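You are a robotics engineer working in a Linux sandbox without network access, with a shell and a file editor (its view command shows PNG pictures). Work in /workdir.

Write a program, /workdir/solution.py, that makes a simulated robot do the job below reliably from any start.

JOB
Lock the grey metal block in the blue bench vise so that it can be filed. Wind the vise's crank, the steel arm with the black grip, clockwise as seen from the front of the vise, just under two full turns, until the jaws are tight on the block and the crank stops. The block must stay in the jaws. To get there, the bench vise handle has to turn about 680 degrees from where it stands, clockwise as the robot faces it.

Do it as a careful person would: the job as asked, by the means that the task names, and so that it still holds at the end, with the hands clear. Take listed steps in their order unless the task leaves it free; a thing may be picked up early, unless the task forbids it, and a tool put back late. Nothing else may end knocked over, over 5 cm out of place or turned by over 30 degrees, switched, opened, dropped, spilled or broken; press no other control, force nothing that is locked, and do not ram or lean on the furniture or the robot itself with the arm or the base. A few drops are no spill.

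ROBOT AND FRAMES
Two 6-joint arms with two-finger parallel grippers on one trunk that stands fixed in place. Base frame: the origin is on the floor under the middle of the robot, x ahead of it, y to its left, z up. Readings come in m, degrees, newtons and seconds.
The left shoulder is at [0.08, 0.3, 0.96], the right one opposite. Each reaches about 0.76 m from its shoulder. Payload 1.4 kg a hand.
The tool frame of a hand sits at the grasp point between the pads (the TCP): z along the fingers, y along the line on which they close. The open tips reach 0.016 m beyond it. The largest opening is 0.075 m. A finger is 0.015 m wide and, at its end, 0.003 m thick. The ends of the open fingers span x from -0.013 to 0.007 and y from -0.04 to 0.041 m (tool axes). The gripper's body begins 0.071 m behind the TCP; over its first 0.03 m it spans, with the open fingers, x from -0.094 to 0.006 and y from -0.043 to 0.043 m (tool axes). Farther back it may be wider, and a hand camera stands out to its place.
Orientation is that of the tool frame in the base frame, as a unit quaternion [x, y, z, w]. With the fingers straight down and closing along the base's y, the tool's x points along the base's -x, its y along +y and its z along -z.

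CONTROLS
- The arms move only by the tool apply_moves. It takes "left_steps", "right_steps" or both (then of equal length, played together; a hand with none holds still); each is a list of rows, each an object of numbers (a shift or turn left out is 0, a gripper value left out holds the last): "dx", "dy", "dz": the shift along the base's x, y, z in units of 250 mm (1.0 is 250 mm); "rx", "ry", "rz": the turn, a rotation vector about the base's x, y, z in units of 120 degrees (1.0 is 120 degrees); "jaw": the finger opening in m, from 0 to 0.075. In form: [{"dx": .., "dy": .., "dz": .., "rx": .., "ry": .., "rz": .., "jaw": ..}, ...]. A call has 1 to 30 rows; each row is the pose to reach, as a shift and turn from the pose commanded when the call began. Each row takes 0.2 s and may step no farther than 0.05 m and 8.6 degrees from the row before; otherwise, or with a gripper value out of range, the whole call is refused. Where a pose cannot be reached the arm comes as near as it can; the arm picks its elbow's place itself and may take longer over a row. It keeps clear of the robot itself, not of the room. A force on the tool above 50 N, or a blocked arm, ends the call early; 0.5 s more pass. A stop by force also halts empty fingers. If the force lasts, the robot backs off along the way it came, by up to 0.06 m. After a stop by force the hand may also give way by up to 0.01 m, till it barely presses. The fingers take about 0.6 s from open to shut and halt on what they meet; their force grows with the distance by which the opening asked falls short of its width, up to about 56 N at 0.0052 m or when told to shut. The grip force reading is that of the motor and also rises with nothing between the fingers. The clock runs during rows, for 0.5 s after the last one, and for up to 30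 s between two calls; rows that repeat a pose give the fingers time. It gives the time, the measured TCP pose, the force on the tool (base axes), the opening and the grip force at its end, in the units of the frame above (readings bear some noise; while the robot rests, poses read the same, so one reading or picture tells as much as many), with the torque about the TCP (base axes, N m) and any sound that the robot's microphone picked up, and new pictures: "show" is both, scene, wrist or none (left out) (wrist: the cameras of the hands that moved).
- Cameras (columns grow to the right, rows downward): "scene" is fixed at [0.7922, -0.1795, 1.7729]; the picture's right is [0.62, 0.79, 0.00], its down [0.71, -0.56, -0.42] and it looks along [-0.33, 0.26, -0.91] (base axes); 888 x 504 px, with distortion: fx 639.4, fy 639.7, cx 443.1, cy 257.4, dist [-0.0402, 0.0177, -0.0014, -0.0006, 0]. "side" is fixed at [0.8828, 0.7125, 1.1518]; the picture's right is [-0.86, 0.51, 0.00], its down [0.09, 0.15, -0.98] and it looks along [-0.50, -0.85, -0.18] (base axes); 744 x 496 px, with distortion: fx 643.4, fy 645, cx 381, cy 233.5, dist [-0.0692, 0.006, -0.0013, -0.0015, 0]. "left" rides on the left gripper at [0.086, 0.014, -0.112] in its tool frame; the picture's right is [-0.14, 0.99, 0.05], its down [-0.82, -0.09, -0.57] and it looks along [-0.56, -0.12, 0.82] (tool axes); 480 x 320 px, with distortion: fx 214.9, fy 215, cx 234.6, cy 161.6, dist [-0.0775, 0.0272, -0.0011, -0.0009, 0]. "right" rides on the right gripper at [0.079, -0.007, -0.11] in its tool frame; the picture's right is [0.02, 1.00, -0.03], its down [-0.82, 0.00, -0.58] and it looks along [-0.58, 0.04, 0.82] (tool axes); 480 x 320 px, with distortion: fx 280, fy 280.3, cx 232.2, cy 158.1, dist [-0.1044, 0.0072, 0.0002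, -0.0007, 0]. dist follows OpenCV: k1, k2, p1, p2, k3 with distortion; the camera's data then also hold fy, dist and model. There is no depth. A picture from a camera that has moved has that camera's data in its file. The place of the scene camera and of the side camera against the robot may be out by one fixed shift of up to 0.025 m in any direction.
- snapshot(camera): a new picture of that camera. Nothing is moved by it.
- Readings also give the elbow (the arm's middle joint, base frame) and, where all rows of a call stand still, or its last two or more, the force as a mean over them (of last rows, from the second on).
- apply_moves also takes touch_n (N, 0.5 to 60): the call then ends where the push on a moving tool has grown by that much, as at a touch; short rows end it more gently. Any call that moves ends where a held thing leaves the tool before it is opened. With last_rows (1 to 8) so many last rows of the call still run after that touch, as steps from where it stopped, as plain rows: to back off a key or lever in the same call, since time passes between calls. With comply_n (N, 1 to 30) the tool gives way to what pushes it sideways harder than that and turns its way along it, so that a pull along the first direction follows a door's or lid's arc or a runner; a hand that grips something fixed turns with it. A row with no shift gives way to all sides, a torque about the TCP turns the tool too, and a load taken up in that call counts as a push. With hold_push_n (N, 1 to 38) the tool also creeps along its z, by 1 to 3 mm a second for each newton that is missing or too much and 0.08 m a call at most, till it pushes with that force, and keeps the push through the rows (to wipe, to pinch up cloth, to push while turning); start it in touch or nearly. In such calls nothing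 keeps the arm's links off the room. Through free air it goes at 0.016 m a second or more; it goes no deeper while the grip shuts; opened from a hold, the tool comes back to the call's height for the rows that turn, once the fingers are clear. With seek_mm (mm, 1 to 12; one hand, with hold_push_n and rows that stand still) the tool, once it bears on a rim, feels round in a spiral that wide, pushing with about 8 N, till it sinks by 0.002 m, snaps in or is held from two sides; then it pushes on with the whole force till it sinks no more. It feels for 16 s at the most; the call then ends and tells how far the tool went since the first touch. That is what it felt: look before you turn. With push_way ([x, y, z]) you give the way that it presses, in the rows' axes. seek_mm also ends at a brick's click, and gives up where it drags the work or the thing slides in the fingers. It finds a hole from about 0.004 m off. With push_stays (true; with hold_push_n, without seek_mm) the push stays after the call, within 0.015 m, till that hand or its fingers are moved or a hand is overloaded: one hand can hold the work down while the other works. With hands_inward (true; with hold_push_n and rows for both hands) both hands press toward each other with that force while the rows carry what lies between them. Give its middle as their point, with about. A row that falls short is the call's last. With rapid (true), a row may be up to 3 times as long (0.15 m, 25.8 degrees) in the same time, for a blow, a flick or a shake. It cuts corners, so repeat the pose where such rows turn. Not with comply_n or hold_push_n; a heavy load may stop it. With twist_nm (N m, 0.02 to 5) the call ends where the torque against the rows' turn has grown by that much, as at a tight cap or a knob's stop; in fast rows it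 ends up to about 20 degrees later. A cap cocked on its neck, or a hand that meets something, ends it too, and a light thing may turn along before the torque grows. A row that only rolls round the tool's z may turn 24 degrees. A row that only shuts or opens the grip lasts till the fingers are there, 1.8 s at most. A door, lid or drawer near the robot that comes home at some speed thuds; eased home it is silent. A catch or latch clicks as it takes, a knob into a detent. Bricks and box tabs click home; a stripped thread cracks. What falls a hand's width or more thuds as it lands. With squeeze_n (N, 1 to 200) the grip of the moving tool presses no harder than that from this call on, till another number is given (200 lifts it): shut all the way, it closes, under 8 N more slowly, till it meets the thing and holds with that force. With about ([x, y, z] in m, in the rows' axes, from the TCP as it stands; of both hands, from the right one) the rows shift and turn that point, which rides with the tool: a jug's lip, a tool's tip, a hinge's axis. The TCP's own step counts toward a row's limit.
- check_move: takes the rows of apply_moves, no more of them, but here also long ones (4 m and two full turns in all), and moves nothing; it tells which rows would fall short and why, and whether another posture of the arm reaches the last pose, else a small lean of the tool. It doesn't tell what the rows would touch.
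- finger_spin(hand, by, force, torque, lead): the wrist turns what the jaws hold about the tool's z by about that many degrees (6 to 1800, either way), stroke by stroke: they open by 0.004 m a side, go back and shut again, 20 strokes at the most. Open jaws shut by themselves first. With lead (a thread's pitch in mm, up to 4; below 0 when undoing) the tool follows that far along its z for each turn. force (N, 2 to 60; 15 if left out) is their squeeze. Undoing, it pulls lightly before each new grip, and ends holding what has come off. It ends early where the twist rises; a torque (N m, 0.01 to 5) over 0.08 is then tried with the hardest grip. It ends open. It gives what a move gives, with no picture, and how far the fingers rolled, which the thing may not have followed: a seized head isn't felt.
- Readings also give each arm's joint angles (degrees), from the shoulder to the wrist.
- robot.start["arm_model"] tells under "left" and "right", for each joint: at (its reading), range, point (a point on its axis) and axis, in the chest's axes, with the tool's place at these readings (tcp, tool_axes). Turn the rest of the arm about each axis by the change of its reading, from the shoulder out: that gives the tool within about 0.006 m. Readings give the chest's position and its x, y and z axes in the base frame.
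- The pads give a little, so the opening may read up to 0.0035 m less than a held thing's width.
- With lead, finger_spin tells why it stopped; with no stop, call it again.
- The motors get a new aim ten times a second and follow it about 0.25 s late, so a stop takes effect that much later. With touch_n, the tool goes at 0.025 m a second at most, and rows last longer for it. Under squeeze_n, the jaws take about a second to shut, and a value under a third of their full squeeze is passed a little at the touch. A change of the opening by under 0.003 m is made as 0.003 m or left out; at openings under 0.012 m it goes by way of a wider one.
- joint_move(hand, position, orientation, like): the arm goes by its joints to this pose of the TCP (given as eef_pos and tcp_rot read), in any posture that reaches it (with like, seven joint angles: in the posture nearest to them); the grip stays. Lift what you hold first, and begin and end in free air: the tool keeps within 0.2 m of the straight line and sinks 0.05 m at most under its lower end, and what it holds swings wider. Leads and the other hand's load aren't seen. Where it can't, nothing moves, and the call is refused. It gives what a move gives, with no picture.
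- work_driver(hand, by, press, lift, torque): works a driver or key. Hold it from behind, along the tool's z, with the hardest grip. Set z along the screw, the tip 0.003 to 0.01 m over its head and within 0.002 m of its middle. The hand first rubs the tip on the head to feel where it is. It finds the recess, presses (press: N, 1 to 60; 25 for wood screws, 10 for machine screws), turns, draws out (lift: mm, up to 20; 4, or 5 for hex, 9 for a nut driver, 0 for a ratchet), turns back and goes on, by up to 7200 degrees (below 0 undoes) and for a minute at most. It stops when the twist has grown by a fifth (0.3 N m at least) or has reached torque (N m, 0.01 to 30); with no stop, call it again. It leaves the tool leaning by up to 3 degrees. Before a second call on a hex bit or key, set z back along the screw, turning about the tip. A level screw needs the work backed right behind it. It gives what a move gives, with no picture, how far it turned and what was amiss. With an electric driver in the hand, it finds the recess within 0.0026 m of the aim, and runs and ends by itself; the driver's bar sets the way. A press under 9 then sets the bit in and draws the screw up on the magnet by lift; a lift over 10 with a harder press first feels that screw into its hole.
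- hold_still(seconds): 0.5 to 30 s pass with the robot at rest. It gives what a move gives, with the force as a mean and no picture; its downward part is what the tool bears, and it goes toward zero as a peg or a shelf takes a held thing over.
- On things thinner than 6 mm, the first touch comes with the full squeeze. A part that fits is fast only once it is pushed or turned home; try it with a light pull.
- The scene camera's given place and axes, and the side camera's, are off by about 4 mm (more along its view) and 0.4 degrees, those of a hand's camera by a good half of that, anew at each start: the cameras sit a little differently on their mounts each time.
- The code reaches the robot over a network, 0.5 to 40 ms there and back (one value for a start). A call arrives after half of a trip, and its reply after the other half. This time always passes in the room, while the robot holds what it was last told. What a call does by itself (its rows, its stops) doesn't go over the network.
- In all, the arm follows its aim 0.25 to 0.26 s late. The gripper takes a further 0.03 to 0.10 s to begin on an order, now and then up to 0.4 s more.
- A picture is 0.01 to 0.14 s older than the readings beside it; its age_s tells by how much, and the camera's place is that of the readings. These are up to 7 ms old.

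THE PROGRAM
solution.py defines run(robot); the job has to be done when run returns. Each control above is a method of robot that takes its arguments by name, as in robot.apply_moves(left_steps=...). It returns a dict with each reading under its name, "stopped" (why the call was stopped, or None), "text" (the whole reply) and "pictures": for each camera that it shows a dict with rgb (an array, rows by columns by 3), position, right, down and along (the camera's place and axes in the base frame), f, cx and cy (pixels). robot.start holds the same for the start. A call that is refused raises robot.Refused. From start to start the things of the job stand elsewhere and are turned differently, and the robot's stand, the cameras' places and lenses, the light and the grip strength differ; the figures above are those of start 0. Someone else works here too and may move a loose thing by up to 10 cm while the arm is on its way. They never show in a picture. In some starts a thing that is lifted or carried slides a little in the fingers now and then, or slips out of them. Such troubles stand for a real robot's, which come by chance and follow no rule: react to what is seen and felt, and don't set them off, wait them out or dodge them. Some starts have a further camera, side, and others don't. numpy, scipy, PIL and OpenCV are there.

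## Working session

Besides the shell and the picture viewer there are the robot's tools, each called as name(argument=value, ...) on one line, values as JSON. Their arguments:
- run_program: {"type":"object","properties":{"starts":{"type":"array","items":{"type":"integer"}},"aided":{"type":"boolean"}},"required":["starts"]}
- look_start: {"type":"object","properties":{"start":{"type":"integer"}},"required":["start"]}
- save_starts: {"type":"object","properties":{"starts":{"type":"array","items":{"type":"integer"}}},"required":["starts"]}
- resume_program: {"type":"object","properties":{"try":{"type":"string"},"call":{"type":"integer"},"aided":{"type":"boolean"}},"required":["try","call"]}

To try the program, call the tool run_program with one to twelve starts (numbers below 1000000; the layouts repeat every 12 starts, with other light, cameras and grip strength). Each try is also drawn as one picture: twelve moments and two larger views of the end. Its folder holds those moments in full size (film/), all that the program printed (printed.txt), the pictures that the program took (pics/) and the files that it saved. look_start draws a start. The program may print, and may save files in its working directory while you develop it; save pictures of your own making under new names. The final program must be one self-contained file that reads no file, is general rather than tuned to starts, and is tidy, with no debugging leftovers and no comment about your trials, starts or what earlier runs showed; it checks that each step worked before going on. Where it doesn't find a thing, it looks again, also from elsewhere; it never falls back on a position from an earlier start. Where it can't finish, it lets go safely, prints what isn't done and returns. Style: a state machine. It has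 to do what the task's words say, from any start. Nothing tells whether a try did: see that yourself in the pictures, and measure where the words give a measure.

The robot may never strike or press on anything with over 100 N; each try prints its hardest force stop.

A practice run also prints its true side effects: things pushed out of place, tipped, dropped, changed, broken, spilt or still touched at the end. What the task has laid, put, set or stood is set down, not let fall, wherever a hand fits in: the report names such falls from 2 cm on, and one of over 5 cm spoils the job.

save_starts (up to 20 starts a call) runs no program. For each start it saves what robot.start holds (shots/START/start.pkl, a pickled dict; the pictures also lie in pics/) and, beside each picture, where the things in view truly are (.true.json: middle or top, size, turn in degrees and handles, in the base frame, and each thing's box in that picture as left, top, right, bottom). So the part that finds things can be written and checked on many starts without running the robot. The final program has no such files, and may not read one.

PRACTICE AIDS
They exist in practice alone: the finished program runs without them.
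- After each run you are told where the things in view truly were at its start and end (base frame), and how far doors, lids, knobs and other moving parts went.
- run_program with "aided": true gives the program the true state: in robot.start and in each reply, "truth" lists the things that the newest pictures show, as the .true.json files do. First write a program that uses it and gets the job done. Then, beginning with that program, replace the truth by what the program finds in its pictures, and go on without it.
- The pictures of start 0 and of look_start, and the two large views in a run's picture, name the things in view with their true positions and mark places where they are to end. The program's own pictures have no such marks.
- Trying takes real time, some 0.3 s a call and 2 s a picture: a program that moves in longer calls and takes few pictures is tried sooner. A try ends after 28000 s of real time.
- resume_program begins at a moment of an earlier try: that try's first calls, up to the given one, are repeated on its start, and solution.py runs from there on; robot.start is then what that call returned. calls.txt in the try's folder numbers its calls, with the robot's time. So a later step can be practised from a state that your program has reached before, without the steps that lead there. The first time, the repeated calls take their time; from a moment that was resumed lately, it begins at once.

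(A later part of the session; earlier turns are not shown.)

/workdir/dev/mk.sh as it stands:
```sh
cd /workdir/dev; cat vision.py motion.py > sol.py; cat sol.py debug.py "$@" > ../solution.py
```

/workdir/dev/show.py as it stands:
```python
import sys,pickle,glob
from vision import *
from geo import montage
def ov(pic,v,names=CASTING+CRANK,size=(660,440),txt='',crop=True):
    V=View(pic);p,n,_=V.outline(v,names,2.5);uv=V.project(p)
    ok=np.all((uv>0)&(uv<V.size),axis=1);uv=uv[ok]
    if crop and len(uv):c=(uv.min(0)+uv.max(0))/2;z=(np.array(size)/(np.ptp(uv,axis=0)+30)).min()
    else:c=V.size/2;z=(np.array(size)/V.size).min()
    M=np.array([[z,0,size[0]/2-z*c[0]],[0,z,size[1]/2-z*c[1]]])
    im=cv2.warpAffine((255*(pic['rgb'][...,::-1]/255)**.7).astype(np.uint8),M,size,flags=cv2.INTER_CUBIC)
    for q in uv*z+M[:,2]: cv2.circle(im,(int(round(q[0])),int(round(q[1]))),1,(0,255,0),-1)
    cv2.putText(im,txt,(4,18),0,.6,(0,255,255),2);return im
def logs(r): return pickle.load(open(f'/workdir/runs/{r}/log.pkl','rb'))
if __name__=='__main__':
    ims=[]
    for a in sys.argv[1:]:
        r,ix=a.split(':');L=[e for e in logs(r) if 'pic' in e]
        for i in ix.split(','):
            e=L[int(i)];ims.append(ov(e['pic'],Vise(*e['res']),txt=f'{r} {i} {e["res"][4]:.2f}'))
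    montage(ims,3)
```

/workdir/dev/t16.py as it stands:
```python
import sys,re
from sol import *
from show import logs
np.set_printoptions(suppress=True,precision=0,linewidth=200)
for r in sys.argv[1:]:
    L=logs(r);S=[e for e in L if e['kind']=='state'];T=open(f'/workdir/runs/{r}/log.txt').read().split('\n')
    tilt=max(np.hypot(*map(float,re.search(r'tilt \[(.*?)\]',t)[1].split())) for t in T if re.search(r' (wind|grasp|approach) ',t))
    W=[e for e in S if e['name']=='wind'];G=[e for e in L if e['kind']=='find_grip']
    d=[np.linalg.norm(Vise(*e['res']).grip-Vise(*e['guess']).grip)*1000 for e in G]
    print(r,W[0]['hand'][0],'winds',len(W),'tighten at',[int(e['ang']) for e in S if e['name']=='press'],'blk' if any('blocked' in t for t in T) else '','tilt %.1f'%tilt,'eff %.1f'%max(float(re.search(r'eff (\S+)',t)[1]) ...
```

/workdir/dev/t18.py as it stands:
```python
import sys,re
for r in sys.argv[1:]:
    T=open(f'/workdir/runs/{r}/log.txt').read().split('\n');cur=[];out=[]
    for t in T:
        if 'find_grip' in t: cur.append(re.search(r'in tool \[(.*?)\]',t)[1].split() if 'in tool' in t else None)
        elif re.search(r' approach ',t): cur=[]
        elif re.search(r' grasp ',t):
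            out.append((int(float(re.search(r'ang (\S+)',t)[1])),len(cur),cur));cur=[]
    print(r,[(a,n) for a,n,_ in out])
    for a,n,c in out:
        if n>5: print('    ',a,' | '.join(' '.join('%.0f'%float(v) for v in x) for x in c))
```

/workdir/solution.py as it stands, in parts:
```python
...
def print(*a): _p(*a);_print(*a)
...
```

```bash
cd /workdir/dev && R=$(cd ../runs; ls -d 025_*) && python3 t18.py $R && python3 t16.py $R | sed 's/grip \[[^]]*\]//' | cut -c1-260; grep -h " grasp " ../runs/025_*/log.txt | sed 's/.*op \([0-9.]*\).*/\1/' | sort -n | uniq -c | tr '\n' ';'; grep -B3 -A2 "out of reach" ../runs/025_start0/log.txt | cut -c1-120 | head -30
```

```text
025_start0 [(-1, 2), (79, 3), (182, 4), (264, 2), (317, 3), (364, 3), (475, 2), (540, 4), (663, 3)]
025_start2 [(-1, 2), (81, 4), (182, 2), (265, 2), (321, 3), (363, 2), (476, 2), (542, 2), (655, 2)]
025_start22 [(2, 1), (55, 3), (171, 3), (251, 1), (332, 2), (361, 3), (474, 3), (539, 3), (662, 2)]
025_start5 [(-3, 3), (68, 4), (188, 2), (268, 3), (325, 2), (360, 3), (494, 1), (547, 3), (661, 3)]
025_start7 [(0, 3), (70, 3), (187, 2), (271, 3), (329, 3), (351, 3), (480, 1), (541, 2), (656, 3)]
025_start9 [(-1, 2), (84, 3), (173, 3), (256, 3), (311, 2), (364, 3), (475, 3), (531, 3), (660, 3)]
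025_start0 l winds 32 tighten at [680, 680, 682, 684, 686]  tilt 1.9 eff 0.2 q6 91  min 0.65 vise [0.67, 0.65, 0.63, 0.6, 0.65, 0.6, 0.66, 0.61, 0.64]
025_start2 l winds 31 tighten at [678, 678, 679, 681, 682]  tilt 3.6 eff 0.0 q6 92  min 0.67 vise [0.66, 0.64, 0.6, 0.25, 0.51, 0.67, 0.61, 0.47, 0.31, 0.68, 0.68]
025_start22 r winds 32 tighten at [679, 680, 682, 684] blk tilt 2.0 eff 1.1 q6 92  min 0.64 vise [0.76, 0.67, 0.63, 0.56, 0.68, 0.62, 0.66, 0.66, 0.74]
025_start5 r winds 31 tighten at [680, 682, 684, 686] blk tilt 2.9 eff 0.3 q6 99  min 0.53 vise [0.75, 0.63, 0.56, 0.44, 0.46, 0.65, 0.54, 0.58, 0.58, 0.73]
025_start7 r winds 31 tighten at [680, 682, 683, 684] blk tilt 3.5 eff 0.7 q6 96  min 0.56 vise [0.71, 0.58, 0.62, 0.52, 0.59, 0.47, 0.59, 0.61, 0.74]
025_start9 r winds 31 tighten at [678, 679, 682, 685] blk tilt 1.4 eff 1.2 q6 96  min 0.68 vise [0.68, 0.68, 0.64, 0.35, 0.55, 0.64, 0.59, 0.57, 0.42, 0.67, 0.66]
      2 21.6;     14 21.7;     13 21.8;      7 21.9;      6 22.0;      1 22.1;      3 22.2;      2 22.3;      6 22.4; 19.2 grasp     l ang -1.4 [0.0] err [-0.7 -0.8  1.8] rot [0.4 0.1 0.2] F [-2.7  0.1  1.3] op 21.7 eff 0.0 tilt [0.1 0.2
 20.9 wind      l ang 28.2 [26.9] err [ 3.  -2.5 -0.5] rot [-3.  -0.5 -0.3] F [ 6.9 -3.2 -2.7] op 21.7 eff 0.0 tilt [-0.
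 22.5 wind      l ang 57.5 [54.1] err [ 3.6 -1.7 -1.2] rot [-2.9 -0.6  0.4] F [ 6.6 -2.7 -0.7] op 21.7 eff 0.0 tilt [-0.
    !! apply_moves ["left hand out of reach, approached as far as the arm can: row 1 (row 1: the arm can't take that pos
Trying again, as the grip has left the fingers.
 26.5 wind      l ang 57.5 [80.6] err [ 4.5  2.1 -2. ] rot [-3.6 -0.8  0.2] F [ 0.5  0.4 -1. ] op 74.9 eff 0.0 tilt [-0.
--
    find_grip match 0.87 crank 0.87 dgrip [-1.   0.  -0.5] drot [-0.3  2.3 -0.6] ang 265.8 in tool [-0.3  3.6 -1.6]
 87.2 grasp     l ang 264.8 [264.7] err [ 0.4 -5.3  0.2] rot [-0.1 -0.4 -0.4] F [-0.7 -1.9  0.2] op 22.0 eff 0.0 tilt [-
 88.9 wind      l ang 290.7 [291.1] err [ 3.7 -2.  -6.8] rot [-2.5  0.5 -1.2] F [ 4.3  1.7 -4.1] op 21.7 eff 0.0 tilt [ 
    !! apply_moves ["left hand out of reach, approached as far as the arm can: row 1 (row 1: the arm can't take that pos
Trying again, as the grip has left the fingers.
 92.9 wind      l ang 290.7 [318.2] err [ 2.6  1.2 -9.5] rot [-2.8  0.9 -1.2] F [ 1.4  0.  -0.8] op 74.9 eff 0.0 tilt [ 
--
129.5 wind      l ang 394.8 [392.0] err [ 1.3 -3.6  0.1] rot [-2.5 -1.  -0.2] F [ 5.2 -3.8 -4.3] op 22.0 eff 0.0 tilt [-
131.3 wind      l ang 424.1 [419.8] err [ 1.6 -2.4 -1.1] rot [-2.6 -0.8  0. ] F [-1.7 -1.6 -3.9] op 22.0 eff 0.0 tilt [-
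132.8 wind      l ang 453.0 [447.5] err [ 1.9  0.3 -1.9] rot [-2.6 -0.2  0.2] F [-0.3 -0.8 -1.6] op 21.7 eff 0.0 tilt [-
    !! apply_moves ["left hand out of reach, approached as far as the arm can: row 1 (row 1: the arm can't take that pos
Trying again, as the grip has left the fingers.
137.2 wind      l ang 453.0 [474.4] err [ 2.   5.3 -3.3] rot [-3.1  0.1  0.8] F [-0.3  0.1  0.1] op 74.9 eff 0.0 tilt [0
--
173.2 wind      l ang 595.4 [597.3] err [ 1.   1.5 -3.9] rot [-1.4  0.2  0.6] F [ 2.3  1.1 -1.2] op 21.7 eff 0.0 tilt [0
174.8 wind      l ang 622.1 [625.2] err [ 0.9  0.4 -5.5] rot [-1.9  0.4 -0.3] F [ 4.6  0.4 -4.8] op 21.7 eff 0.0 tilt [ 
176.3 wind      l ang 648.2 [652.2] err [ 0.6 -0.6 -6.6] rot [-2.5  0.2 -1. ] F [ 3.9 -1.3 -4.1] op 21.7 eff 0.0 tilt [ 
    !! apply_moves ["left hand out of reach, approached as far as the arm can: row 1 (row 1: the arm can't take that pos
Trying again, as the grip has left the fingers.
179.7 wind      l ang 648.2 [663.9] err [ 0.2 -0.5 -6.8] rot [-3.3  0.4 -1.1] F [ 0.8  0.2 -1.6] op 74.9 eff 0.0 tilt [ 
```

```bash
cd /workdir && sh dev/mk.sh && cp dev/sol.py solution.py && python3 - <<'E'
import ast,re
s=open('/workdir/solution.py').read();t=ast.parse(s)
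print('lines',s.count('\n'),'longest',max(map(len,s.split('\n'))))
names=set()
for n in ast.walk(t):
    if isinstance(n,(ast.FunctionDef,ast.ClassDef)):names.add(n.name)
    if isinstance(n,ast.Name) and isinstance(n.ctx,ast.Store):names.add(n.id)
    if isinstance(n,ast.Attribute) and isinstance(n.ctx,ast.Store):names.add(n.attr)
    if isinstance(n,ast.alias):names.add(n.asname or n.name)
print('used once:',sorted(x for x in names if len(re.findall(r'\b%s\b'%x,s))<2))
print(re.findall(r'truth|pickle|\bopen\(|imwrite|trial|debug|TODO',s))
E
python3 -m pyflakes solution.py 2>&1 | head -3
```

```text
lines 955 longest 100
used once: ['approach', 'check_block', 'check_crank', 'give_up', 'grasp', 'inspect', 'let_go', 'prepare', 'recover', 'regrip', 'survey', 'tighten']
[]
python3.13: No module named pyflakes
```

run_program(starts=[3000,3001,3002,3003,3004,3005,3006,3007,3008,3009,3010,3011])

```text
start 3000: the program ran to its end; ended at 123 s after 76 calls; force stops 0; side effects: none; picture: runs/026_start3000/film.png
truly, at the start (base frame, m): bench vise handle middle [0.605, 0.071, 0.947], turned to -180.0 degrees (shut -4620.0, open 2880.0); aluminium block middle [0.74, 0.036, 0.997], turned -89.0 degrees; bench vise jaw middle [0.728, 0.036, 0.966], slid to -0.003 (shut -0.077, open 0.048)
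truly, at the end (base frame, m): bench vise handle middle [0.616, 0.063, 0.924], turned to 500.4 degrees (shut -4620.0, open 2880.0); aluminium block middle [0.743, 0.036, 0.997], turned -89.0 degrees; bench vise jaw middle [0.739, 0.036, 0.966], slid to 0.0083 (shut -0.077, open 0.048)
truly, parts that move: bench vise handle turns from -4620 (shut) to 2880 (open) degrees: -180 at the start, -180.8 to 500.4 on the way, 500.4 at the end; bench vise jaw slides from -77 (shut) to 48 (open) mm: -3 at the start, -3 to 8.3 on the way, 8.3 at the end; machine bench spark plug drawer slides from 0 (shut) to 368 (open) mm: 0 at the start, 0 to 0 on the way, 0 at the end; machine bench socket drawer slides from 0 (shut) to 368 (open) mm: 0 at the start, 0 to 0 on the way, 0 at the end
The crank stands at its stop, after 680 degrees.
Done: the block is locked in the jaws.

start 3001: the program ran to its end; ended at 113 s after 68 calls; force stops 0; side effects: none; picture: runs/026_start3001/film.png
truly, at the start (base frame, m): bench vise handle middle [0.555, -0.088, 0.958], turned to -180.0 degrees (shut -4620.0, open 2880.0); aluminium block middle [0.685, -0.14, 1.008], turned -97.0 degrees; bench vise jaw middle [0.673, -0.139, 0.977], slid to -0.003 (shut -0.077, open 0.048)
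truly, at the end (base frame, m): bench vise handle middle [0.565, -0.097, 0.935], turned to 501.0 degrees (shut -4620.0, open 2880.0); aluminium block middle [0.688, -0.14, 1.008], turned -97.0 degrees; bench vise jaw middle [0.684, -0.14, 0.977], slid to 0.0083 (shut -0.077, open 0.048); lift table pump handle middle [0.233, 0.739, 0.795], turned to 0.0 degrees (shut 0.0, open 40.0); lift table release knob middle [0.384, 0.659, 0.586], turned to 0.0 degrees (shut 0.0, open 90.0)
truly, parts that move: bench vise handle turns from -4620 (shut) to 2880 (open) degrees: -180 at the start, -180 to 501 on the way, 501 at the end; bench vise jaw slides from -77 (shut) to 48 (open) mm: -3 at the start, -3 to 8.3 on the way, 8.3 at the end; lift table pump handle turns from 0 (shut) to 40 (open) degrees: 0 at the start, 0 to 0 on the way, 0 at the end; lift table release knob turns from 0 (shut) to 90 (open) degrees: 0 at the start, 0 to 0 on the way, 0 at the end; machine bench spark plug drawer slides from 0 (shut) to 368 (open) mm: 0 at the start, 0 to 0 on the way, 0 at the end; machine bench socket drawer slides from 0 (shut) to 368 (open) mm: 0 at the start, 0 to 0 on the way, 0 at the end
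The crank stands at its stop, after 681 degrees.
Done: the block is locked in the jaws.

start 3002: the program ran to its end; ended at 122 s after 75 calls; force stops 0; side effects: none; picture: runs/026_start3002/film.png
truly, at the start (base frame, m): bench vise handle middle [0.609, 0.029, 0.948], turned to -180.0 degrees (shut -4620.0, open 2880.0); aluminium block middle [0.74, -0.017, 0.998], turned -94.0 degrees; bench vise jaw middle [0.728, -0.016, 0.966], slid to -0.003 (shut -0.077, open 0.048)
truly, at the end (base frame, m): bench vise handle middle [0.619, 0.02, 0.925], turned to 501.6 degrees (shut -4620.0, open 2880.0); aluminium block middle [0.744, -0.017, 0.998], turned -94.0 degrees
truly, parts that move: bench vise handle turns from -4620 (shut) to 2880 (open) degrees: -180 at the start, -180.1 to 501.6 on the way, 501.6 at the end; bench vise jaw slides from -77 (shut) to 48 (open) mm: -3 at the start, -3 to 8.4 on the way, 8.4 at the end; machine bench spark plug drawer slides from 0 (shut) to 368 (open) mm: 0 at the start, 0 to 0 on the way, 0 at the end; machine bench socket drawer slides from 0 (shut) to 368 (open) mm: 0 at the start, 0 to 0 on the way, 0 at the end
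The crank stands at its stop, after 682 degrees.
Done: the block is locked in the jaws.

start 3003: the program ran to its end; ended at 115 s after 73 calls; force stops 0; side effects: none; picture: runs/026_start3003/film.png
truly, at the start (base frame, m): bench vise handle middle [0.606, -0.085, 0.958], turned to -180.0 degrees (shut -4620.0, open 2880.0); aluminium block middle [0.736, -0.136, 1.008], turned -96.0 degrees; bench vise jaw middle [0.724, -0.135, 0.976], slid to -0.003 (shut -0.077, open 0.048)
truly, at the end (base frame, m): bench vise handle middle [0.617, -0.094, 0.935], turned to 501.2 degrees (shut -4620.0, open 2880.0); aluminium block middle [0.739, -0.137, 1.008], turned -96.0 degrees; bench vise jaw middle [0.736, -0.136, 0.976], slid to 0.0084 (shut -0.077, open 0.048); lift table release knob middle [0.432, 0.661, 0.586], turned to 0.0 degrees (shut 0.0, open 90.0)
truly, parts that move: bench vise handle turns from -4620 (shut) to 2880 (open) degrees: -180 at the start, -182.7 to 501.2 on the way, 501.2 at the end; bench vise jaw slides from -77 (shut) to 48 (open) mm: -3 at the start, -3 to 8.4 on the way, 8.4 at the end; lift table release knob turns from 0 (shut) to 90 (open) degrees: 0 at the start, 0 to 0 on the way, 0 at the end; machine bench spark plug drawer slides from 0 (shut) to 368 (open) mm: 0 at the start, 0 to 0 on the way, 0 at the end; machine bench socket drawer slides from 0 (shut) to 368 (open) mm: 0 at the start, 0 to 0 on the way, 0 at the end
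The crank stands at its stop, after 680 degrees.
Done: the block is locked in the jaws.

start 3004: the program ran to its end; ended at 124 s after 79 calls; force stops 0; side effects: none; picture: runs/026_start3004/film.png
truly, at the start (base frame, m): bench vise handle middle [0.556, 0.03, 0.959], turned to -180.0 degrees (shut -4620.0, open 2880.0); aluminium block middle [0.693, 0.002, 1.009], turned -86.0 degrees; bench vise jaw middle [0.681, 0.001, 0.977], slid to -0.003 (shut -0.077, open 0.048)
truly, at the end (base frame, m): bench vise handle middle [0.567, 0.022, 0.936], turned to 501.3 degrees (shut -4620.0, open 2880.0); aluminium block middle [0.696, 0.002, 1.009], turned -86.0 degrees; bench vise jaw middle [0.692, 0.002, 0.977], slid to 0.0084 (shut -0.077, open 0.048)
truly, parts that move: bench vise handle turns from -4620 (shut) to 2880 (open) degrees: -180 at the start, -183.6 to 501.3 on the way, 501.3 at the end; bench vise jaw slides from -77 (shut) to 48 (open) mm: -3 at the start, -3.1 to 8.4 on the way, 8.4 at the end; machine bench spark plug drawer slides from 0 (shut) to 368 (open) mm: 0 at the start, 0 to 0 on the way, 0 at the end; machine bench socket drawer slides from 0 (shut) to 368 (open) mm: 0 at the start, 0 to 0 on the way, 0 at the end; bench grinder stone wheel turns from 0 (shut) to 360 (open) degrees: 0 at the start, 0 to 0 on the way, 0 at the end
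The crank stands at its stop, after 681 degrees.
Done: the block is locked in the jaws.

start 3005: the program ran to its end; ended at 119 s after 75 calls; force stops 0; side effects: none; picture: runs/026_start3005/film.png
truly, at the start (base frame, m): bench vise handle middle [0.612, -0.004, 0.945], turned to -180.0 degrees (shut -4620.0, open 2880.0); aluminium block middle [0.742, -0.056, 0.995], turned -96.0 degrees; bench vise jaw middle [0.73, -0.055, 0.963], slid to -0.003 (shut -0.077, open 0.048)
truly, at the end (base frame, m): bench vise handle middle [0.622, -0.014, 0.922], turned to 501.2 degrees (shut -4620.0, open 2880.0); aluminium block middle [0.745, -0.057, 0.995], turned -96.0 degrees; bench vise jaw middle [0.741, -0.056, 0.963], slid to 0.0084 (shut -0.077, open 0.048); lift table pump handle middle [0.286, 0.821, 0.782], turned to 0.0 degrees (shut 0.0, open 40.0)
truly, parts that move: bench vise handle turns from -4620 (shut) to 2880 (open) degrees: -180 at the start, -180.3 to 501.3 on the way, 501.2 at the end; bench vise jaw slides from -77 (shut) to 48 (open) mm: -3 at the start, -3 to 8.4 on the way, 8.4 at the end; lift table pump handle turns from 0 (shut) to 40 (open) degrees: 0 at the start, 0 to 0 on the way, 0 at the end; machine bench spark plug drawer slides from 0 (shut) to 368 (open) mm: 0 at the start, 0 to 0 on the way, 0 at the end; machine bench socket drawer slides from 0 (shut) to 368 (open) mm: 0 at the start, 0 to 0 on the way, 0 at the end
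The crank stands at its stop, after 681 degrees.
Done: the block is locked in the jaws.

start 3006: the program ran to its end; ended at 120 s after 77 calls; force stops 0; side effects: none; picture: runs/026_start3006/film.png
truly, at the start (base frame, m): bench vise handle middle [0.6, 0.043, 0.955], turned to -180.0 degrees (shut -4620.0, open 2880.0); aluminium block middle [0.734, 0.004, 1.005], turned -91.0 degrees; bench vise jaw middle [0.722, 0.004, 0.973], slid to -0.003 (shut -0.077, open 0.048)
truly, at the end (base frame, m): bench vise handle middle [0.611, 0.035, 0.932], turned to 501.5 degrees (shut -4620.0, open 2880.0); aluminium block middle [0.737, 0.004, 1.005], turned -91.0 degrees
truly, parts that move: bench vise handle turns from -4620 (shut) to 2880 (open) degrees: -180 at the start, -181.1 to 501.5 on the way, 501.5 at the end; bench vise jaw slides from -77 (shut) to 48 (open) mm: -3 at the start, -3 to 8.4 on the way, 8.4 at the end; machine bench spark plug drawer slides from 0 (shut) to 368 (open) mm: 0 at the start, 0 to 0 on the way, 0 at the end; machine bench socket drawer slides from 0 (shut) to 368 (open) mm: 0 at the start, 0 to 0 on the way, 0 at the end
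The crank stands at its stop, after 682 degrees.
Done: the block is locked in the jaws.

start 3007: the program ran to its end; ended at 116 s after 71 calls; force stops 0; side effects: none; picture: runs/026_start3007/film.png
truly, at the start (base frame, m): bench vise handle middle [0.567, -0.021, 0.959], turned to -180.0 degrees (shut -4620.0, open 2880.0); aluminium block middle [0.702, -0.059, 1.009], turned -90.0 degrees; bench vise jaw middle [0.69, -0.059, 0.978], slid to -0.003 (shut -0.077, open 0.048)
truly, at the end (base frame, m): bench vise handle middle [0.579, -0.03, 0.937], turned to 501.3 degrees (shut -4620.0, open 2880.0); aluminium block middle [0.705, -0.059, 1.009], turned -90.0 degrees; bench vise jaw middle [0.701, -0.059, 0.978], slid to 0.0084 (shut -0.077, open 0.048)
truly, parts that move: bench vise handle turns from -4620 (shut) to 2880 (open) degrees: -180 at the start, -180 to 501.3 on the way, 501.3 at the end; bench vise jaw slides from -77 (shut) to 48 (open) mm: -3 at the start, -3 to 8.4 on the way, 8.4 at the end; machine bench spark plug drawer slides from 0 (shut) to 368 (open) mm: 0 at the start, 0 to 0 on the way, 0 at the end; machine bench socket drawer slides from 0 (shut) to 368 (open) mm: 0 at the start, 0 to 0 on the way, 0 at the end
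The crank stands at its stop, after 681 degrees.
Done: the block is locked in the jaws.

start 3008: the program ran to its end; ended at 126 s after 82 calls; force stops 0; side effects: none; picture: runs/026_start3008/film.png
truly, at the start (base frame, m): bench vise handle middle [0.621, -0.04, 0.946], turned to -180.0 degrees (shut -4620.0, open 2880.0); aluminium block middle [0.753, -0.086, 0.996], turned -94.0 degrees; bench vise jaw middle [0.741, -0.085, 0.964], slid to -0.003 (shut -0.077, open 0.048)
truly, at the end (base frame, m): bench vise handle middle [0.632, -0.049, 0.923], turned to 501.1 degrees (shut -4620.0, open 2880.0); aluminium block middle [0.756, -0.086, 0.996], turned -94.0 degrees; bench vise jaw middle [0.752, -0.086, 0.964], slid to 0.0083 (shut -0.077, open 0.048)
truly, parts that move: bench vise handle turns from -4620 (shut) to 2880 (open) degrees: -180 at the start, -182.2 to 501.1 on the way, 501.1 at the end; bench vise jaw slides from -77 (shut) to 48 (open) mm: -3 at the start, -3 to 8.3 on the way, 8.3 at the end; machine bench spark plug drawer slides from 0 (shut) to 368 (open) mm: 0 at the start, 0 to 0 on the way, 0 at the end; machine bench socket drawer slides from 0 (shut) to 368 (open) mm: 0 at the start, 0 to 0 on the way, 0 at the end
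The crank stands at its stop, after 681 degrees.
Done: the block is locked in the jaws.

start 3009: the program ran to its end; ended at 120 s after 70 calls; force stops 0; side effects: none; picture: runs/026_start3009/film.png
truly, at the start (base frame, m): bench vise handle middle [0.639, 0.0, 0.954], turned to -180.0 degrees (shut -4620.0, open 2880.0); aluminium block middle [0.769, -0.051, 1.004], turned -96.0 degrees; bench vise jaw middle [0.757, -0.05, 0.972], slid to -0.003 (shut -0.077, open 0.048)
truly, at the end (base frame, m): bench vise handle middle [0.649, -0.009, 0.931], turned to 501.6 degrees (shut -4620.0, open 2880.0); aluminium block middle [0.772, -0.052, 1.004], turned -96.0 degrees
truly, parts that move: bench vise handle turns from -4620 (shut) to 2880 (open) degrees: -180 at the start, -180 to 501.6 on the way, 501.6 at the end; bench vise jaw slides from -77 (shut) to 48 (open) mm: -3 at the start, -3 to 8.4 on the way, 8.4 at the end; machine bench spark plug drawer slides from 0 (shut) to 368 (open) mm: 0 at the start, 0 to 0 on the way, 0 at the end; machine bench socket drawer slides from 0 (shut) to 368 (open) mm: 0 at the start, 0 to 0 on the way, 0 at the end
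The crank stands at its stop, after 685 degrees.
Done: the block is locked in the jaws.

start 3010: the program ran to its end; ended at 115 s after 70 calls; force stops 0; side effects: none; picture: runs/026_start3010/film.png
truly, at the start (base frame, m): bench vise handle middle [0.609, -0.069, 0.946], turned to -180.0 degrees (shut -4620.0, open 2880.0); aluminium block middle [0.74, -0.117, 0.996], turned -95.0 degrees; bench vise jaw middle [0.728, -0.116, 0.964], slid to -0.003 (shut -0.077, open 0.048)
truly, at the end (base frame, m): bench vise handle middle [0.62, -0.078, 0.923], turned to 501.1 degrees (shut -4620.0, open 2880.0); aluminium block middle [0.744, -0.117, 0.996], turned -95.0 degrees; bench vise jaw middle [0.74, -0.117, 0.964], slid to 0.0083 (shut -0.077, open 0.048); lift table release knob middle [0.415, 0.672, 0.574], turned to 0.0 degrees (shut 0.0, open 90.0)
truly, parts that move: bench vise handle turns from -4620 (shut) to 2880 (open) degrees: -180 at the start, -180 to 501.1 on the way, 501.1 at the end; bench vise jaw slides from -77 (shut) to 48 (open) mm: -3 at the start, -3 to 8.3 on the way, 8.3 at the end; lift table release knob turns from 0 (shut) to 90 (open) degrees: 0 at the start, 0 to 0 on the way, 0 at the end; machine bench spark plug drawer slides from 0 (shut) to 368 (open) mm: 0 at the start, 0 to 0 on the way, 0 at the end; machine bench socket drawer slides from 0 (shut) to 368 (open) mm: 0 at the start, 0 to 0 on the way, 0 at the end
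The crank stands at its stop, after 683 degrees.
Done: the block is locked in the jaws.

start 3011: the program ran to its end; ended at 115 s after 68 calls; force stops 0; side effects: none; picture: runs/026_start3011/film.png
truly, at the start (base frame, m): bench vise handle middle [0.626, 0.01, 0.956], turned to -180.0 degrees (shut -4620.0, open 2880.0); aluminium block middle [0.757, -0.04, 1.006], turned -96.0 degrees; bench vise jaw middle [0.745, -0.039, 0.974], slid to -0.003 (shut -0.077, open 0.048)
truly, at the end (base frame, m): bench vise handle middle [0.636, 0.0, 0.933], turned to 501.4 degrees (shut -4620.0, open 2880.0); aluminium block middle [0.76, -0.04, 1.006], turned -96.0 degrees
truly, parts that move: bench vise handle turns from -4620 (shut) to 2880 (open) degrees: -180 at the start, -180 to 501.4 on the way, 501.4 at the end; bench vise jaw slides from -77 (shut) to 48 (open) mm: -3 at the start, -3 to 8.4 on the way, 8.4 at the end; machine bench spark plug drawer slides from 0 (shut) to 368 (open) mm: 0 at the start, 0 to 0 on the way, 0 at the end; machine bench socket drawer slides from 0 (shut) to 368 (open) mm: 0 at the start, 0 to 0 on the way, 0 at the end
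The crank stands at its stop, after 682 degrees.
Done: the block is locked in the jaws.
```

View /workdir/runs/026_start3000/film.png

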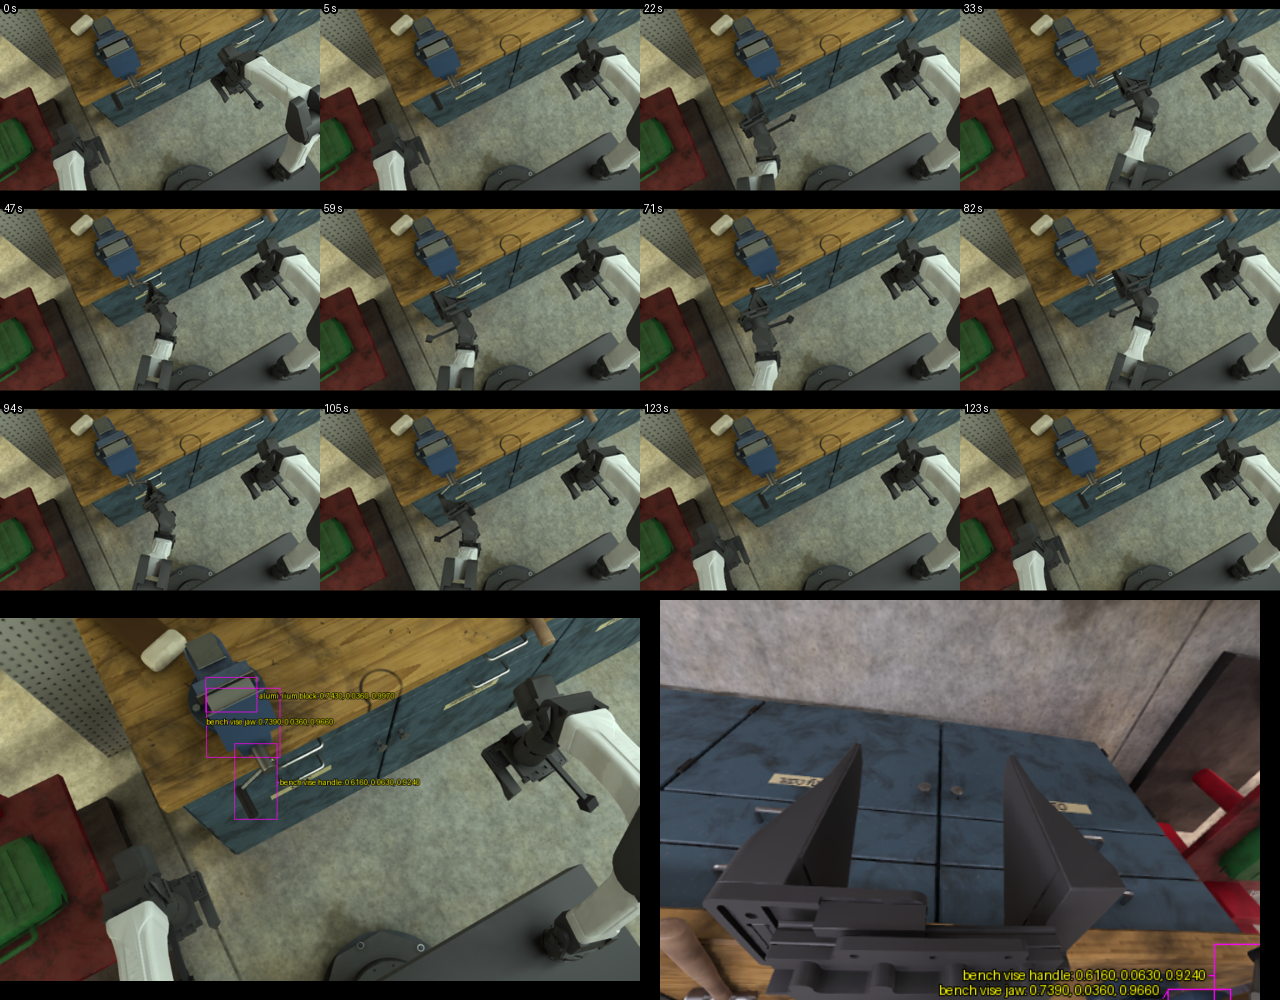

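View /workdir/runs/026_start3009/film.png

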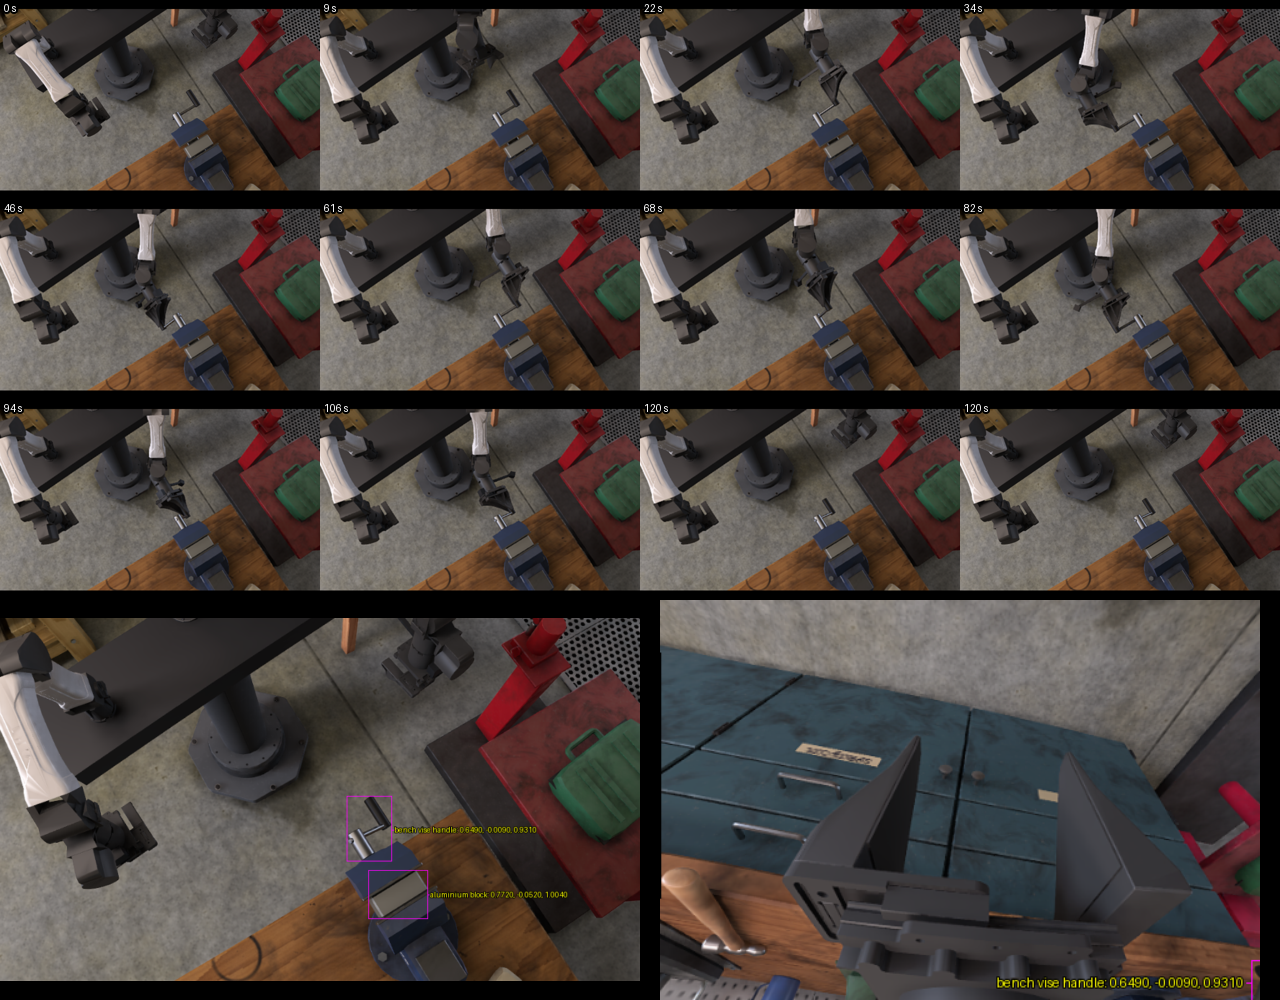

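run_program(starts=[480120,91357,777014,123459,654328,250001,999990,31423,864200,405069,57226,318611])

```text
start 480120: the program ran to its end; ended at 115 s after 69 calls; force stops 0; side effects: none; picture: runs/027_start480120/film.png
truly, at the start (base frame, m): bench vise handle middle [0.605, 0.071, 0.947], turned to -180.0 degrees (shut -4620.0, open 2880.0); aluminium block middle [0.74, 0.036, 0.997], turned -89.0 degrees; bench vise jaw middle [0.728, 0.036, 0.966], slid to -0.003 (shut -0.077, open 0.048)
truly, at the end (base frame, m): bench vise handle middle [0.616, 0.063, 0.924], turned to 501.0 degrees (shut -4620.0, open 2880.0); aluminium block middle [0.743, 0.036, 0.997], turned -89.0 degrees; bench vise jaw middle [0.739, 0.036, 0.966], slid to 0.0083 (shut -0.077, open 0.048)
truly, parts that move: bench vise handle turns from -4620 (shut) to 2880 (open) degrees: -180 at the start, -180 to 501 on the way, 501 at the end; bench vise jaw slides from -77 (shut) to 48 (open) mm: -3 at the start, -3 to 8.3 on the way, 8.3 at the end; machine bench spark plug drawer slides from 0 (shut) to 368 (open) mm: 0 at the start, 0 to 0 on the way, 0 at the end; machine bench socket drawer slides from 0 (shut) to 368 (open) mm: 0 at the start, 0 to 0 on the way, 0 at the end
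The crank stands at its stop, after 681 degrees.
Done: the block is locked in the jaws.

start 91357: the program ran to its end; ended at 112 s after 69 calls; force stops 0; side effects: none; picture: runs/027_start91357/film.png
truly, at the start (base frame, m): bench vise handle middle [0.555, -0.088, 0.958], turned to -180.0 degrees (shut -4620.0, open 2880.0); aluminium block middle [0.685, -0.14, 1.008], turned -97.0 degrees; bench vise jaw middle [0.673, -0.139, 0.977], slid to -0.003 (shut -0.077, open 0.048)
truly, at the end (base frame, m): bench vise handle middle [0.565, -0.097, 0.935], turned to 501.3 degrees (shut -4620.0, open 2880.0); aluminium block middle [0.688, -0.14, 1.008], turned -97.0 degrees; bench vise jaw middle [0.684, -0.14, 0.977], slid to 0.0084 (shut -0.077, open 0.048); lift table pump handle middle [0.233, 0.739, 0.795], turned to 0.0 degrees (shut 0.0, open 40.0); lift table release knob middle [0.384, 0.659, 0.586], turned to 0.0 degrees (shut 0.0, open 90.0)
truly, parts that move: bench vise handle turns from -4620 (shut) to 2880 (open) degrees: -180 at the start, -180 to 501.3 on the way, 501.3 at the end; bench vise jaw slides from -77 (shut) to 48 (open) mm: -3 at the start, -3 to 8.4 on the way, 8.4 at the end; lift table pump handle turns from 0 (shut) to 40 (open) degrees: 0 at the start, 0 to 0 on the way, 0 at the end; lift table release knob turns from 0 (shut) to 90 (open) degrees: 0 at the start, 0 to 0 on the way, 0 at the end; machine bench spark plug drawer slides from 0 (shut) to 368 (open) mm: 0 at the start, 0 to 0 on the way, 0 at the end; machine bench socket drawer slides from 0 (shut) to 368 (open) mm: 0 at the start, 0 to 0 on the way, 0 at the end; bench grinder stone wheel turns from 0 (shut) to 360 (open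) degrees: 0 at the start, 0 to 0 on the way, 0 at the end
The crank stands at its stop, after 680 degrees.
Done: the block is locked in the jaws.

start 777014: the program ran to its end; ended at 118 s after 71 calls; force stops 0; side effects: none; picture: runs/027_start777014/film.png
truly, at the start (base frame, m): bench vise handle middle [0.609, 0.029, 0.948], turned to -180.0 degrees (shut -4620.0, open 2880.0); aluminium block middle [0.74, -0.017, 0.998], turned -94.0 degrees; bench vise jaw middle [0.728, -0.016, 0.966], slid to -0.003 (shut -0.077, open 0.048)
truly, at the end (base frame, m): bench vise handle middle [0.619, 0.02, 0.925], turned to 501.5 degrees (shut -4620.0, open 2880.0); aluminium block middle [0.744, -0.017, 0.998], turned -94.0 degrees; bench vise jaw middle [0.74, -0.017, 0.966], slid to 0.0084 (shut -0.077, open 0.048)
truly, parts that move: bench vise handle turns from -4620 (shut) to 2880 (open) degrees: -180 at the start, -180 to 501.5 on the way, 501.5 at the end; bench vise jaw slides from -77 (shut) to 48 (open) mm: -3 at the start, -3 to 8.4 on the way, 8.4 at the end; machine bench spark plug drawer slides from 0 (shut) to 368 (open) mm: 0 at the start, 0 to 0 on the way, 0 at the end; machine bench socket drawer slides from 0 (shut) to 368 (open) mm: 0 at the start, 0 to 0 on the way, 0 at the end
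The crank stands at its stop, after 682 degrees.
Done: the block is locked in the jaws.

start 123459: the program ran to its end; ended at 117 s after 71 calls; force stops 0; side effects: none; picture: runs/027_start123459/film.png
truly, at the start (base frame, m): bench vise handle middle [0.606, -0.085, 0.958], turned to -180.0 degrees (shut -4620.0, open 2880.0); aluminium block middle [0.736, -0.136, 1.008], turned -96.0 degrees; bench vise jaw middle [0.724, -0.135, 0.976], slid to -0.003 (shut -0.077, open 0.048)
truly, at the end (base frame, m): bench vise handle middle [0.617, -0.094, 0.935], turned to 501.2 degrees (shut -4620.0, open 2880.0); aluminium block middle [0.739, -0.137, 1.008], turned -96.0 degrees; bench vise jaw middle [0.736, -0.136, 0.976], slid to 0.0084 (shut -0.077, open 0.048); lift table release knob middle [0.432, 0.661, 0.586], turned to 0.0 degrees (shut 0.0, open 90.0)
truly, parts that move: bench vise handle turns from -4620 (shut) to 2880 (open) degrees: -180 at the start, -180.2 to 501.2 on the way, 501.2 at the end; bench vise jaw slides from -77 (shut) to 48 (open) mm: -3 at the start, -3 to 8.4 on the way, 8.4 at the end; lift table release knob turns from 0 (shut) to 90 (open) degrees: 0 at the start, 0 to 0 on the way, 0 at the end; machine bench spark plug drawer slides from 0 (shut) to 368 (open) mm: 0 at the start, 0 to 0 on the way, 0 at the end; machine bench socket drawer slides from 0 (shut) to 368 (open) mm: 0 at the start, 0 to 0 on the way, 0 at the end
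The crank stands at its stop, after 681 degrees.
Done: the block is locked in the jaws.

start 654328: the program ran to its end; ended at 121 s after 75 calls; force stops 0; side effects: none; picture: runs/027_start654328/film.png
truly, at the start (base frame, m): bench vise handle middle [0.556, 0.03, 0.959], turned to -180.0 degrees (shut -4620.0, open 2880.0); aluminium block middle [0.693, 0.002, 1.009], turned -86.0 degrees; bench vise jaw middle [0.681, 0.001, 0.977], slid to -0.003 (shut -0.077, open 0.048)
truly, at the end (base frame, m): bench vise handle middle [0.567, 0.023, 0.936], turned to 501.6 degrees (shut -4620.0, open 2880.0); aluminium block middle [0.696, 0.002, 1.009], turned -86.0 degrees; bench vise jaw middle [0.692, 0.002, 0.977], slid to 0.0084 (shut -0.077, open 0.048)
truly, parts that move: bench vise handle turns from -4620 (shut) to 2880 (open) degrees: -180 at the start, -180.1 to 501.6 on the way, 501.6 at the end; bench vise jaw slides from -77 (shut) to 48 (open) mm: -3 at the start, -3 to 8.4 on the way, 8.4 at the end; machine bench spark plug drawer slides from 0 (shut) to 368 (open) mm: 0 at the start, 0 to 0 on the way, 0 at the end; machine bench socket drawer slides from 0 (shut) to 368 (open) mm: 0 at the start, 0 to 0 on the way, 0 at the end
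The crank stands at its stop, after 684 degrees.
Done: the block is locked in the jaws.

start 250001: the program ran to its end; ended at 121 s after 72 calls; force stops 0; side effects: none; picture: runs/027_start250001/film.png
truly, at the start (base frame, m): bench vise handle middle [0.612, -0.004, 0.945], turned to -180.0 degrees (shut -4620.0, open 2880.0); aluminium block middle [0.742, -0.056, 0.995], turned -96.0 degrees; bench vise jaw middle [0.73, -0.055, 0.963], slid to -0.003 (shut -0.077, open 0.048)
truly, at the end (base frame, m): bench vise handle middle [0.622, -0.014, 0.922], turned to 501.6 degrees (shut -4620.0, open 2880.0); aluminium block middle [0.745, -0.057, 0.995], turned -96.0 degrees
truly, parts that move: bench vise handle turns from -4620 (shut) to 2880 (open) degrees: -180 at the start, -180 to 501.6 on the way, 501.6 at the end; bench vise jaw slides from -77 (shut) to 48 (open) mm: -3 at the start, -3 to 8.4 on the way, 8.4 at the end; machine bench spark plug drawer slides from 0 (shut) to 368 (open) mm: 0 at the start, 0 to 0 on the way, 0 at the end; machine bench socket drawer slides from 0 (shut) to 368 (open) mm: 0 at the start, 0 to 0 on the way, 0 at the end
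The crank stands at its stop, after 688 degrees.
Done: the block is locked in the jaws.

start 999990: the program ran to its end; ended at 124 s after 79 calls; force stops 0; side effects: none; picture: runs/027_start999990/film.png
truly, at the start (base frame, m): bench vise handle middle [0.6, 0.043, 0.955], turned to -180.0 degrees (shut -4620.0, open 2880.0); aluminium block middle [0.734, 0.004, 1.005], turned -91.0 degrees; bench vise jaw middle [0.722, 0.004, 0.973], slid to -0.003 (shut -0.077, open 0.048)
truly, at the end (base frame, m): bench vise handle middle [0.611, 0.034, 0.932], turned to 501.4 degrees (shut -4620.0, open 2880.0); aluminium block middle [0.737, 0.004, 1.005], turned -91.0 degrees
truly, parts that move: bench vise handle turns from -4620 (shut) to 2880 (open) degrees: -180 at the start, -180 to 501.4 on the way, 501.4 at the end; bench vise jaw slides from -77 (shut) to 48 (open) mm: -3 at the start, -3 to 8.4 on the way, 8.4 at the end; machine bench spark plug drawer slides from 0 (shut) to 368 (open) mm: 0 at the start, 0 to 0 on the way, 0 at the end; machine bench socket drawer slides from 0 (shut) to 368 (open) mm: 0 at the start, 0 to 0 on the way, 0 at the end
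The crank stands at its stop, after 680 degrees.
Done: the block is locked in the jaws.

start 31423: the program ran to its end; ended at 117 s after 71 calls; force stops 0; side effects: none; picture: runs/027_start31423/film.png
truly, at the start (base frame, m): bench vise handle middle [0.567, -0.021, 0.959], turned to -180.0 degrees (shut -4620.0, open 2880.0); aluminium block middle [0.702, -0.059, 1.009], turned -90.0 degrees; bench vise jaw middle [0.69, -0.059, 0.978], slid to -0.003 (shut -0.077, open 0.048)
truly, at the end (base frame, m): bench vise handle middle [0.579, -0.03, 0.937], turned to 501.4 degrees (shut -4620.0, open 2880.0); aluminium block middle [0.705, -0.059, 1.009], turned -90.0 degrees; bench vise jaw middle [0.701, -0.059, 0.978], slid to 0.0084 (shut -0.077, open 0.048)
truly, parts that move: bench vise handle turns from -4620 (shut) to 2880 (open) degrees: -180 at the start, -180 to 501.4 on the way, 501.4 at the end; bench vise jaw slides from -77 (shut) to 48 (open) mm: -3 at the start, -3 to 8.4 on the way, 8.4 at the end; machine bench spark plug drawer slides from 0 (shut) to 368 (open) mm: 0 at the start, 0 to 0 on the way, 0 at the end; machine bench socket drawer slides from 0 (shut) to 368 (open) mm: 0 at the start, 0 to 0 on the way, 0 at the end; bench grinder stone wheel turns from 0 (shut) to 360 (open) degrees: 0 at the start, 0 to 0 on the way, 0 at the end
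The crank stands at its stop, after 682 degrees.
Done: the block is locked in the jaws.

start 864200: the program ran to its end; ended at 123 s after 80 calls; force stops 0; side effects: none; picture: runs/027_start864200/film.png
truly, at the start (base frame, m): bench vise handle middle [0.621, -0.04, 0.946], turned to -180.0 degrees (shut -4620.0, open 2880.0); aluminium block middle [0.753, -0.086, 0.996], turned -94.0 degrees; bench vise jaw middle [0.741, -0.085, 0.964], slid to -0.003 (shut -0.077, open 0.048)
truly, at the end (base frame, m): bench vise handle middle [0.632, -0.049, 0.923], turned to 500.7 degrees (shut -4620.0, open 2880.0); aluminium block middle [0.756, -0.086, 0.996], turned -94.0 degrees; bench vise jaw middle [0.752, -0.086, 0.964], slid to 0.0083 (shut -0.077, open 0.048)
truly, parts that move: bench vise handle turns from -4620 (shut) to 2880 (open) degrees: -180 at the start, -180.6 to 500.7 on the way, 500.7 at the end; bench vise jaw slides from -77 (shut) to 48 (open) mm: -3 at the start, -3 to 8.3 on the way, 8.3 at the end; machine bench spark plug drawer slides from 0 (shut) to 368 (open) mm: 0 at the start, 0 to 0 on the way, 0 at the end; machine bench socket drawer slides from 0 (shut) to 368 (open) mm: 0 at the start, 0 to 0 on the way, 0 at the end
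The crank stands at its stop, after 681 degrees.
Done: the block is locked in the jaws.

start 405069: the program ran to its end; ended at 122 s after 72 calls; force stops 0; side effects: none; picture: runs/027_start405069/film.png
truly, at the start (base frame, m): bench vise handle middle [0.639, 0.0, 0.954], turned to -180.0 degrees (shut -4620.0, open 2880.0); aluminium block middle [0.769, -0.051, 1.004], turned -96.0 degrees; bench vise jaw middle [0.757, -0.05, 0.972], slid to -0.003 (shut -0.077, open 0.048)
truly, at the end (base frame, m): bench vise handle middle [0.649, -0.009, 0.931], turned to 501.4 degrees (shut -4620.0, open 2880.0); aluminium block middle [0.772, -0.052, 1.004], turned -96.0 degrees
truly, parts that move: bench vise handle turns from -4620 (shut) to 2880 (open) degrees: -180 at the start, -180 to 501.4 on the way, 501.4 at the end; bench vise jaw slides from -77 (shut) to 48 (open) mm: -3 at the start, -3 to 8.4 on the way, 8.4 at the end; machine bench spark plug drawer slides from 0 (shut) to 368 (open) mm: 0 at the start, 0 to 0 on the way, 0 at the end; machine bench socket drawer slides from 0 (shut) to 368 (open) mm: 0 at the start, 0 to 0 on the way, 0 at the end
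The crank stands at its stop, after 683 degrees.
Done: the block is locked in the jaws.

start 57226: the program ran to its end; ended at 121 s after 77 calls; force stops 0; side effects: none; picture: runs/027_start57226/film.png
truly, at the start (base frame, m): bench vise handle middle [0.609, -0.069, 0.946], turned to -180.0 degrees (shut -4620.0, open 2880.0); aluminium block middle [0.74, -0.117, 0.996], turned -95.0 degrees; bench vise jaw middle [0.728, -0.116, 0.964], slid to -0.003 (shut -0.077, open 0.048)
truly, at the end (base frame, m): bench vise handle middle [0.62, -0.078, 0.922], turned to 500.7 degrees (shut -4620.0, open 2880.0); aluminium block middle [0.744, -0.117, 0.996], turned -95.0 degrees; lift table pump handle middle [0.261, 0.747, 0.782], turned to 0.0 degrees (shut 0.0, open 40.0); bench vise jaw middle [0.74, -0.117, 0.964], slid to 0.0083 (shut -0.077, open 0.048); lift table release knob middle [0.415, 0.672, 0.574], turned to 0.0 degrees (shut 0.0, open 90.0)
truly, parts that move: bench vise handle turns from -4620 (shut) to 2880 (open) degrees: -180 at the start, -180 to 500.7 on the way, 500.7 at the end; bench vise jaw slides from -77 (shut) to 48 (open) mm: -3 at the start, -3 to 8.3 on the way, 8.3 at the end; lift table pump handle turns from 0 (shut) to 40 (open) degrees: 0 at the start, 0 to 0 on the way, 0 at the end; lift table release knob turns from 0 (shut) to 90 (open) degrees: 0 at the start, 0 to 0 on the way, 0 at the end; machine bench spark plug drawer slides from 0 (shut) to 368 (open) mm: 0 at the start, 0 to 0 on the way, 0 at the end; machine bench socket drawer slides from 0 (shut) to 368 (open) mm: 0 at the start, 0 to 0 on the way, 0 at the end
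The crank stands at its stop, after 680 degrees.
Done: the block is locked in the jaws.

start 318611: the program ran to its end; ended at 121 s after 72 calls; force stops 0; side effects: none; picture: runs/027_start318611/film.png
truly, at the start (base frame, m): bench vise handle middle [0.626, 0.01, 0.956], turned to -180.0 degrees (shut -4620.0, open 2880.0); aluminium block middle [0.757, -0.04, 1.006], turned -96.0 degrees; bench vise jaw middle [0.745, -0.039, 0.974], slid to -0.003 (shut -0.077, open 0.048)
truly, at the end (base frame, m): bench vise handle middle [0.636, 0.0, 0.933], turned to 501.2 degrees (shut -4620.0, open 2880.0); aluminium block middle [0.76, -0.04, 1.006], turned -96.0 degrees; bench vise jaw middle [0.756, -0.04, 0.974], slid to 0.0084 (shut -0.077, open 0.048)
truly, parts that move: bench vise handle turns from -4620 (shut) to 2880 (open) degrees: -180 at the start, -180 to 501.2 on the way, 501.2 at the end; bench vise jaw slides from -77 (shut) to 48 (open) mm: -3 at the start, -3 to 8.4 on the way, 8.4 at the end; machine bench spark plug drawer slides from 0 (shut) to 368 (open) mm: 0 at the start, 0 to 0 on the way, 0 at the end; machine bench socket drawer slides from 0 (shut) to 368 (open) mm: 0 at the start, 0 to 0 on the way, 0 at the end
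The crank stands at its stop, after 682 degrees.
Done: the block is locked in the jaws.
```

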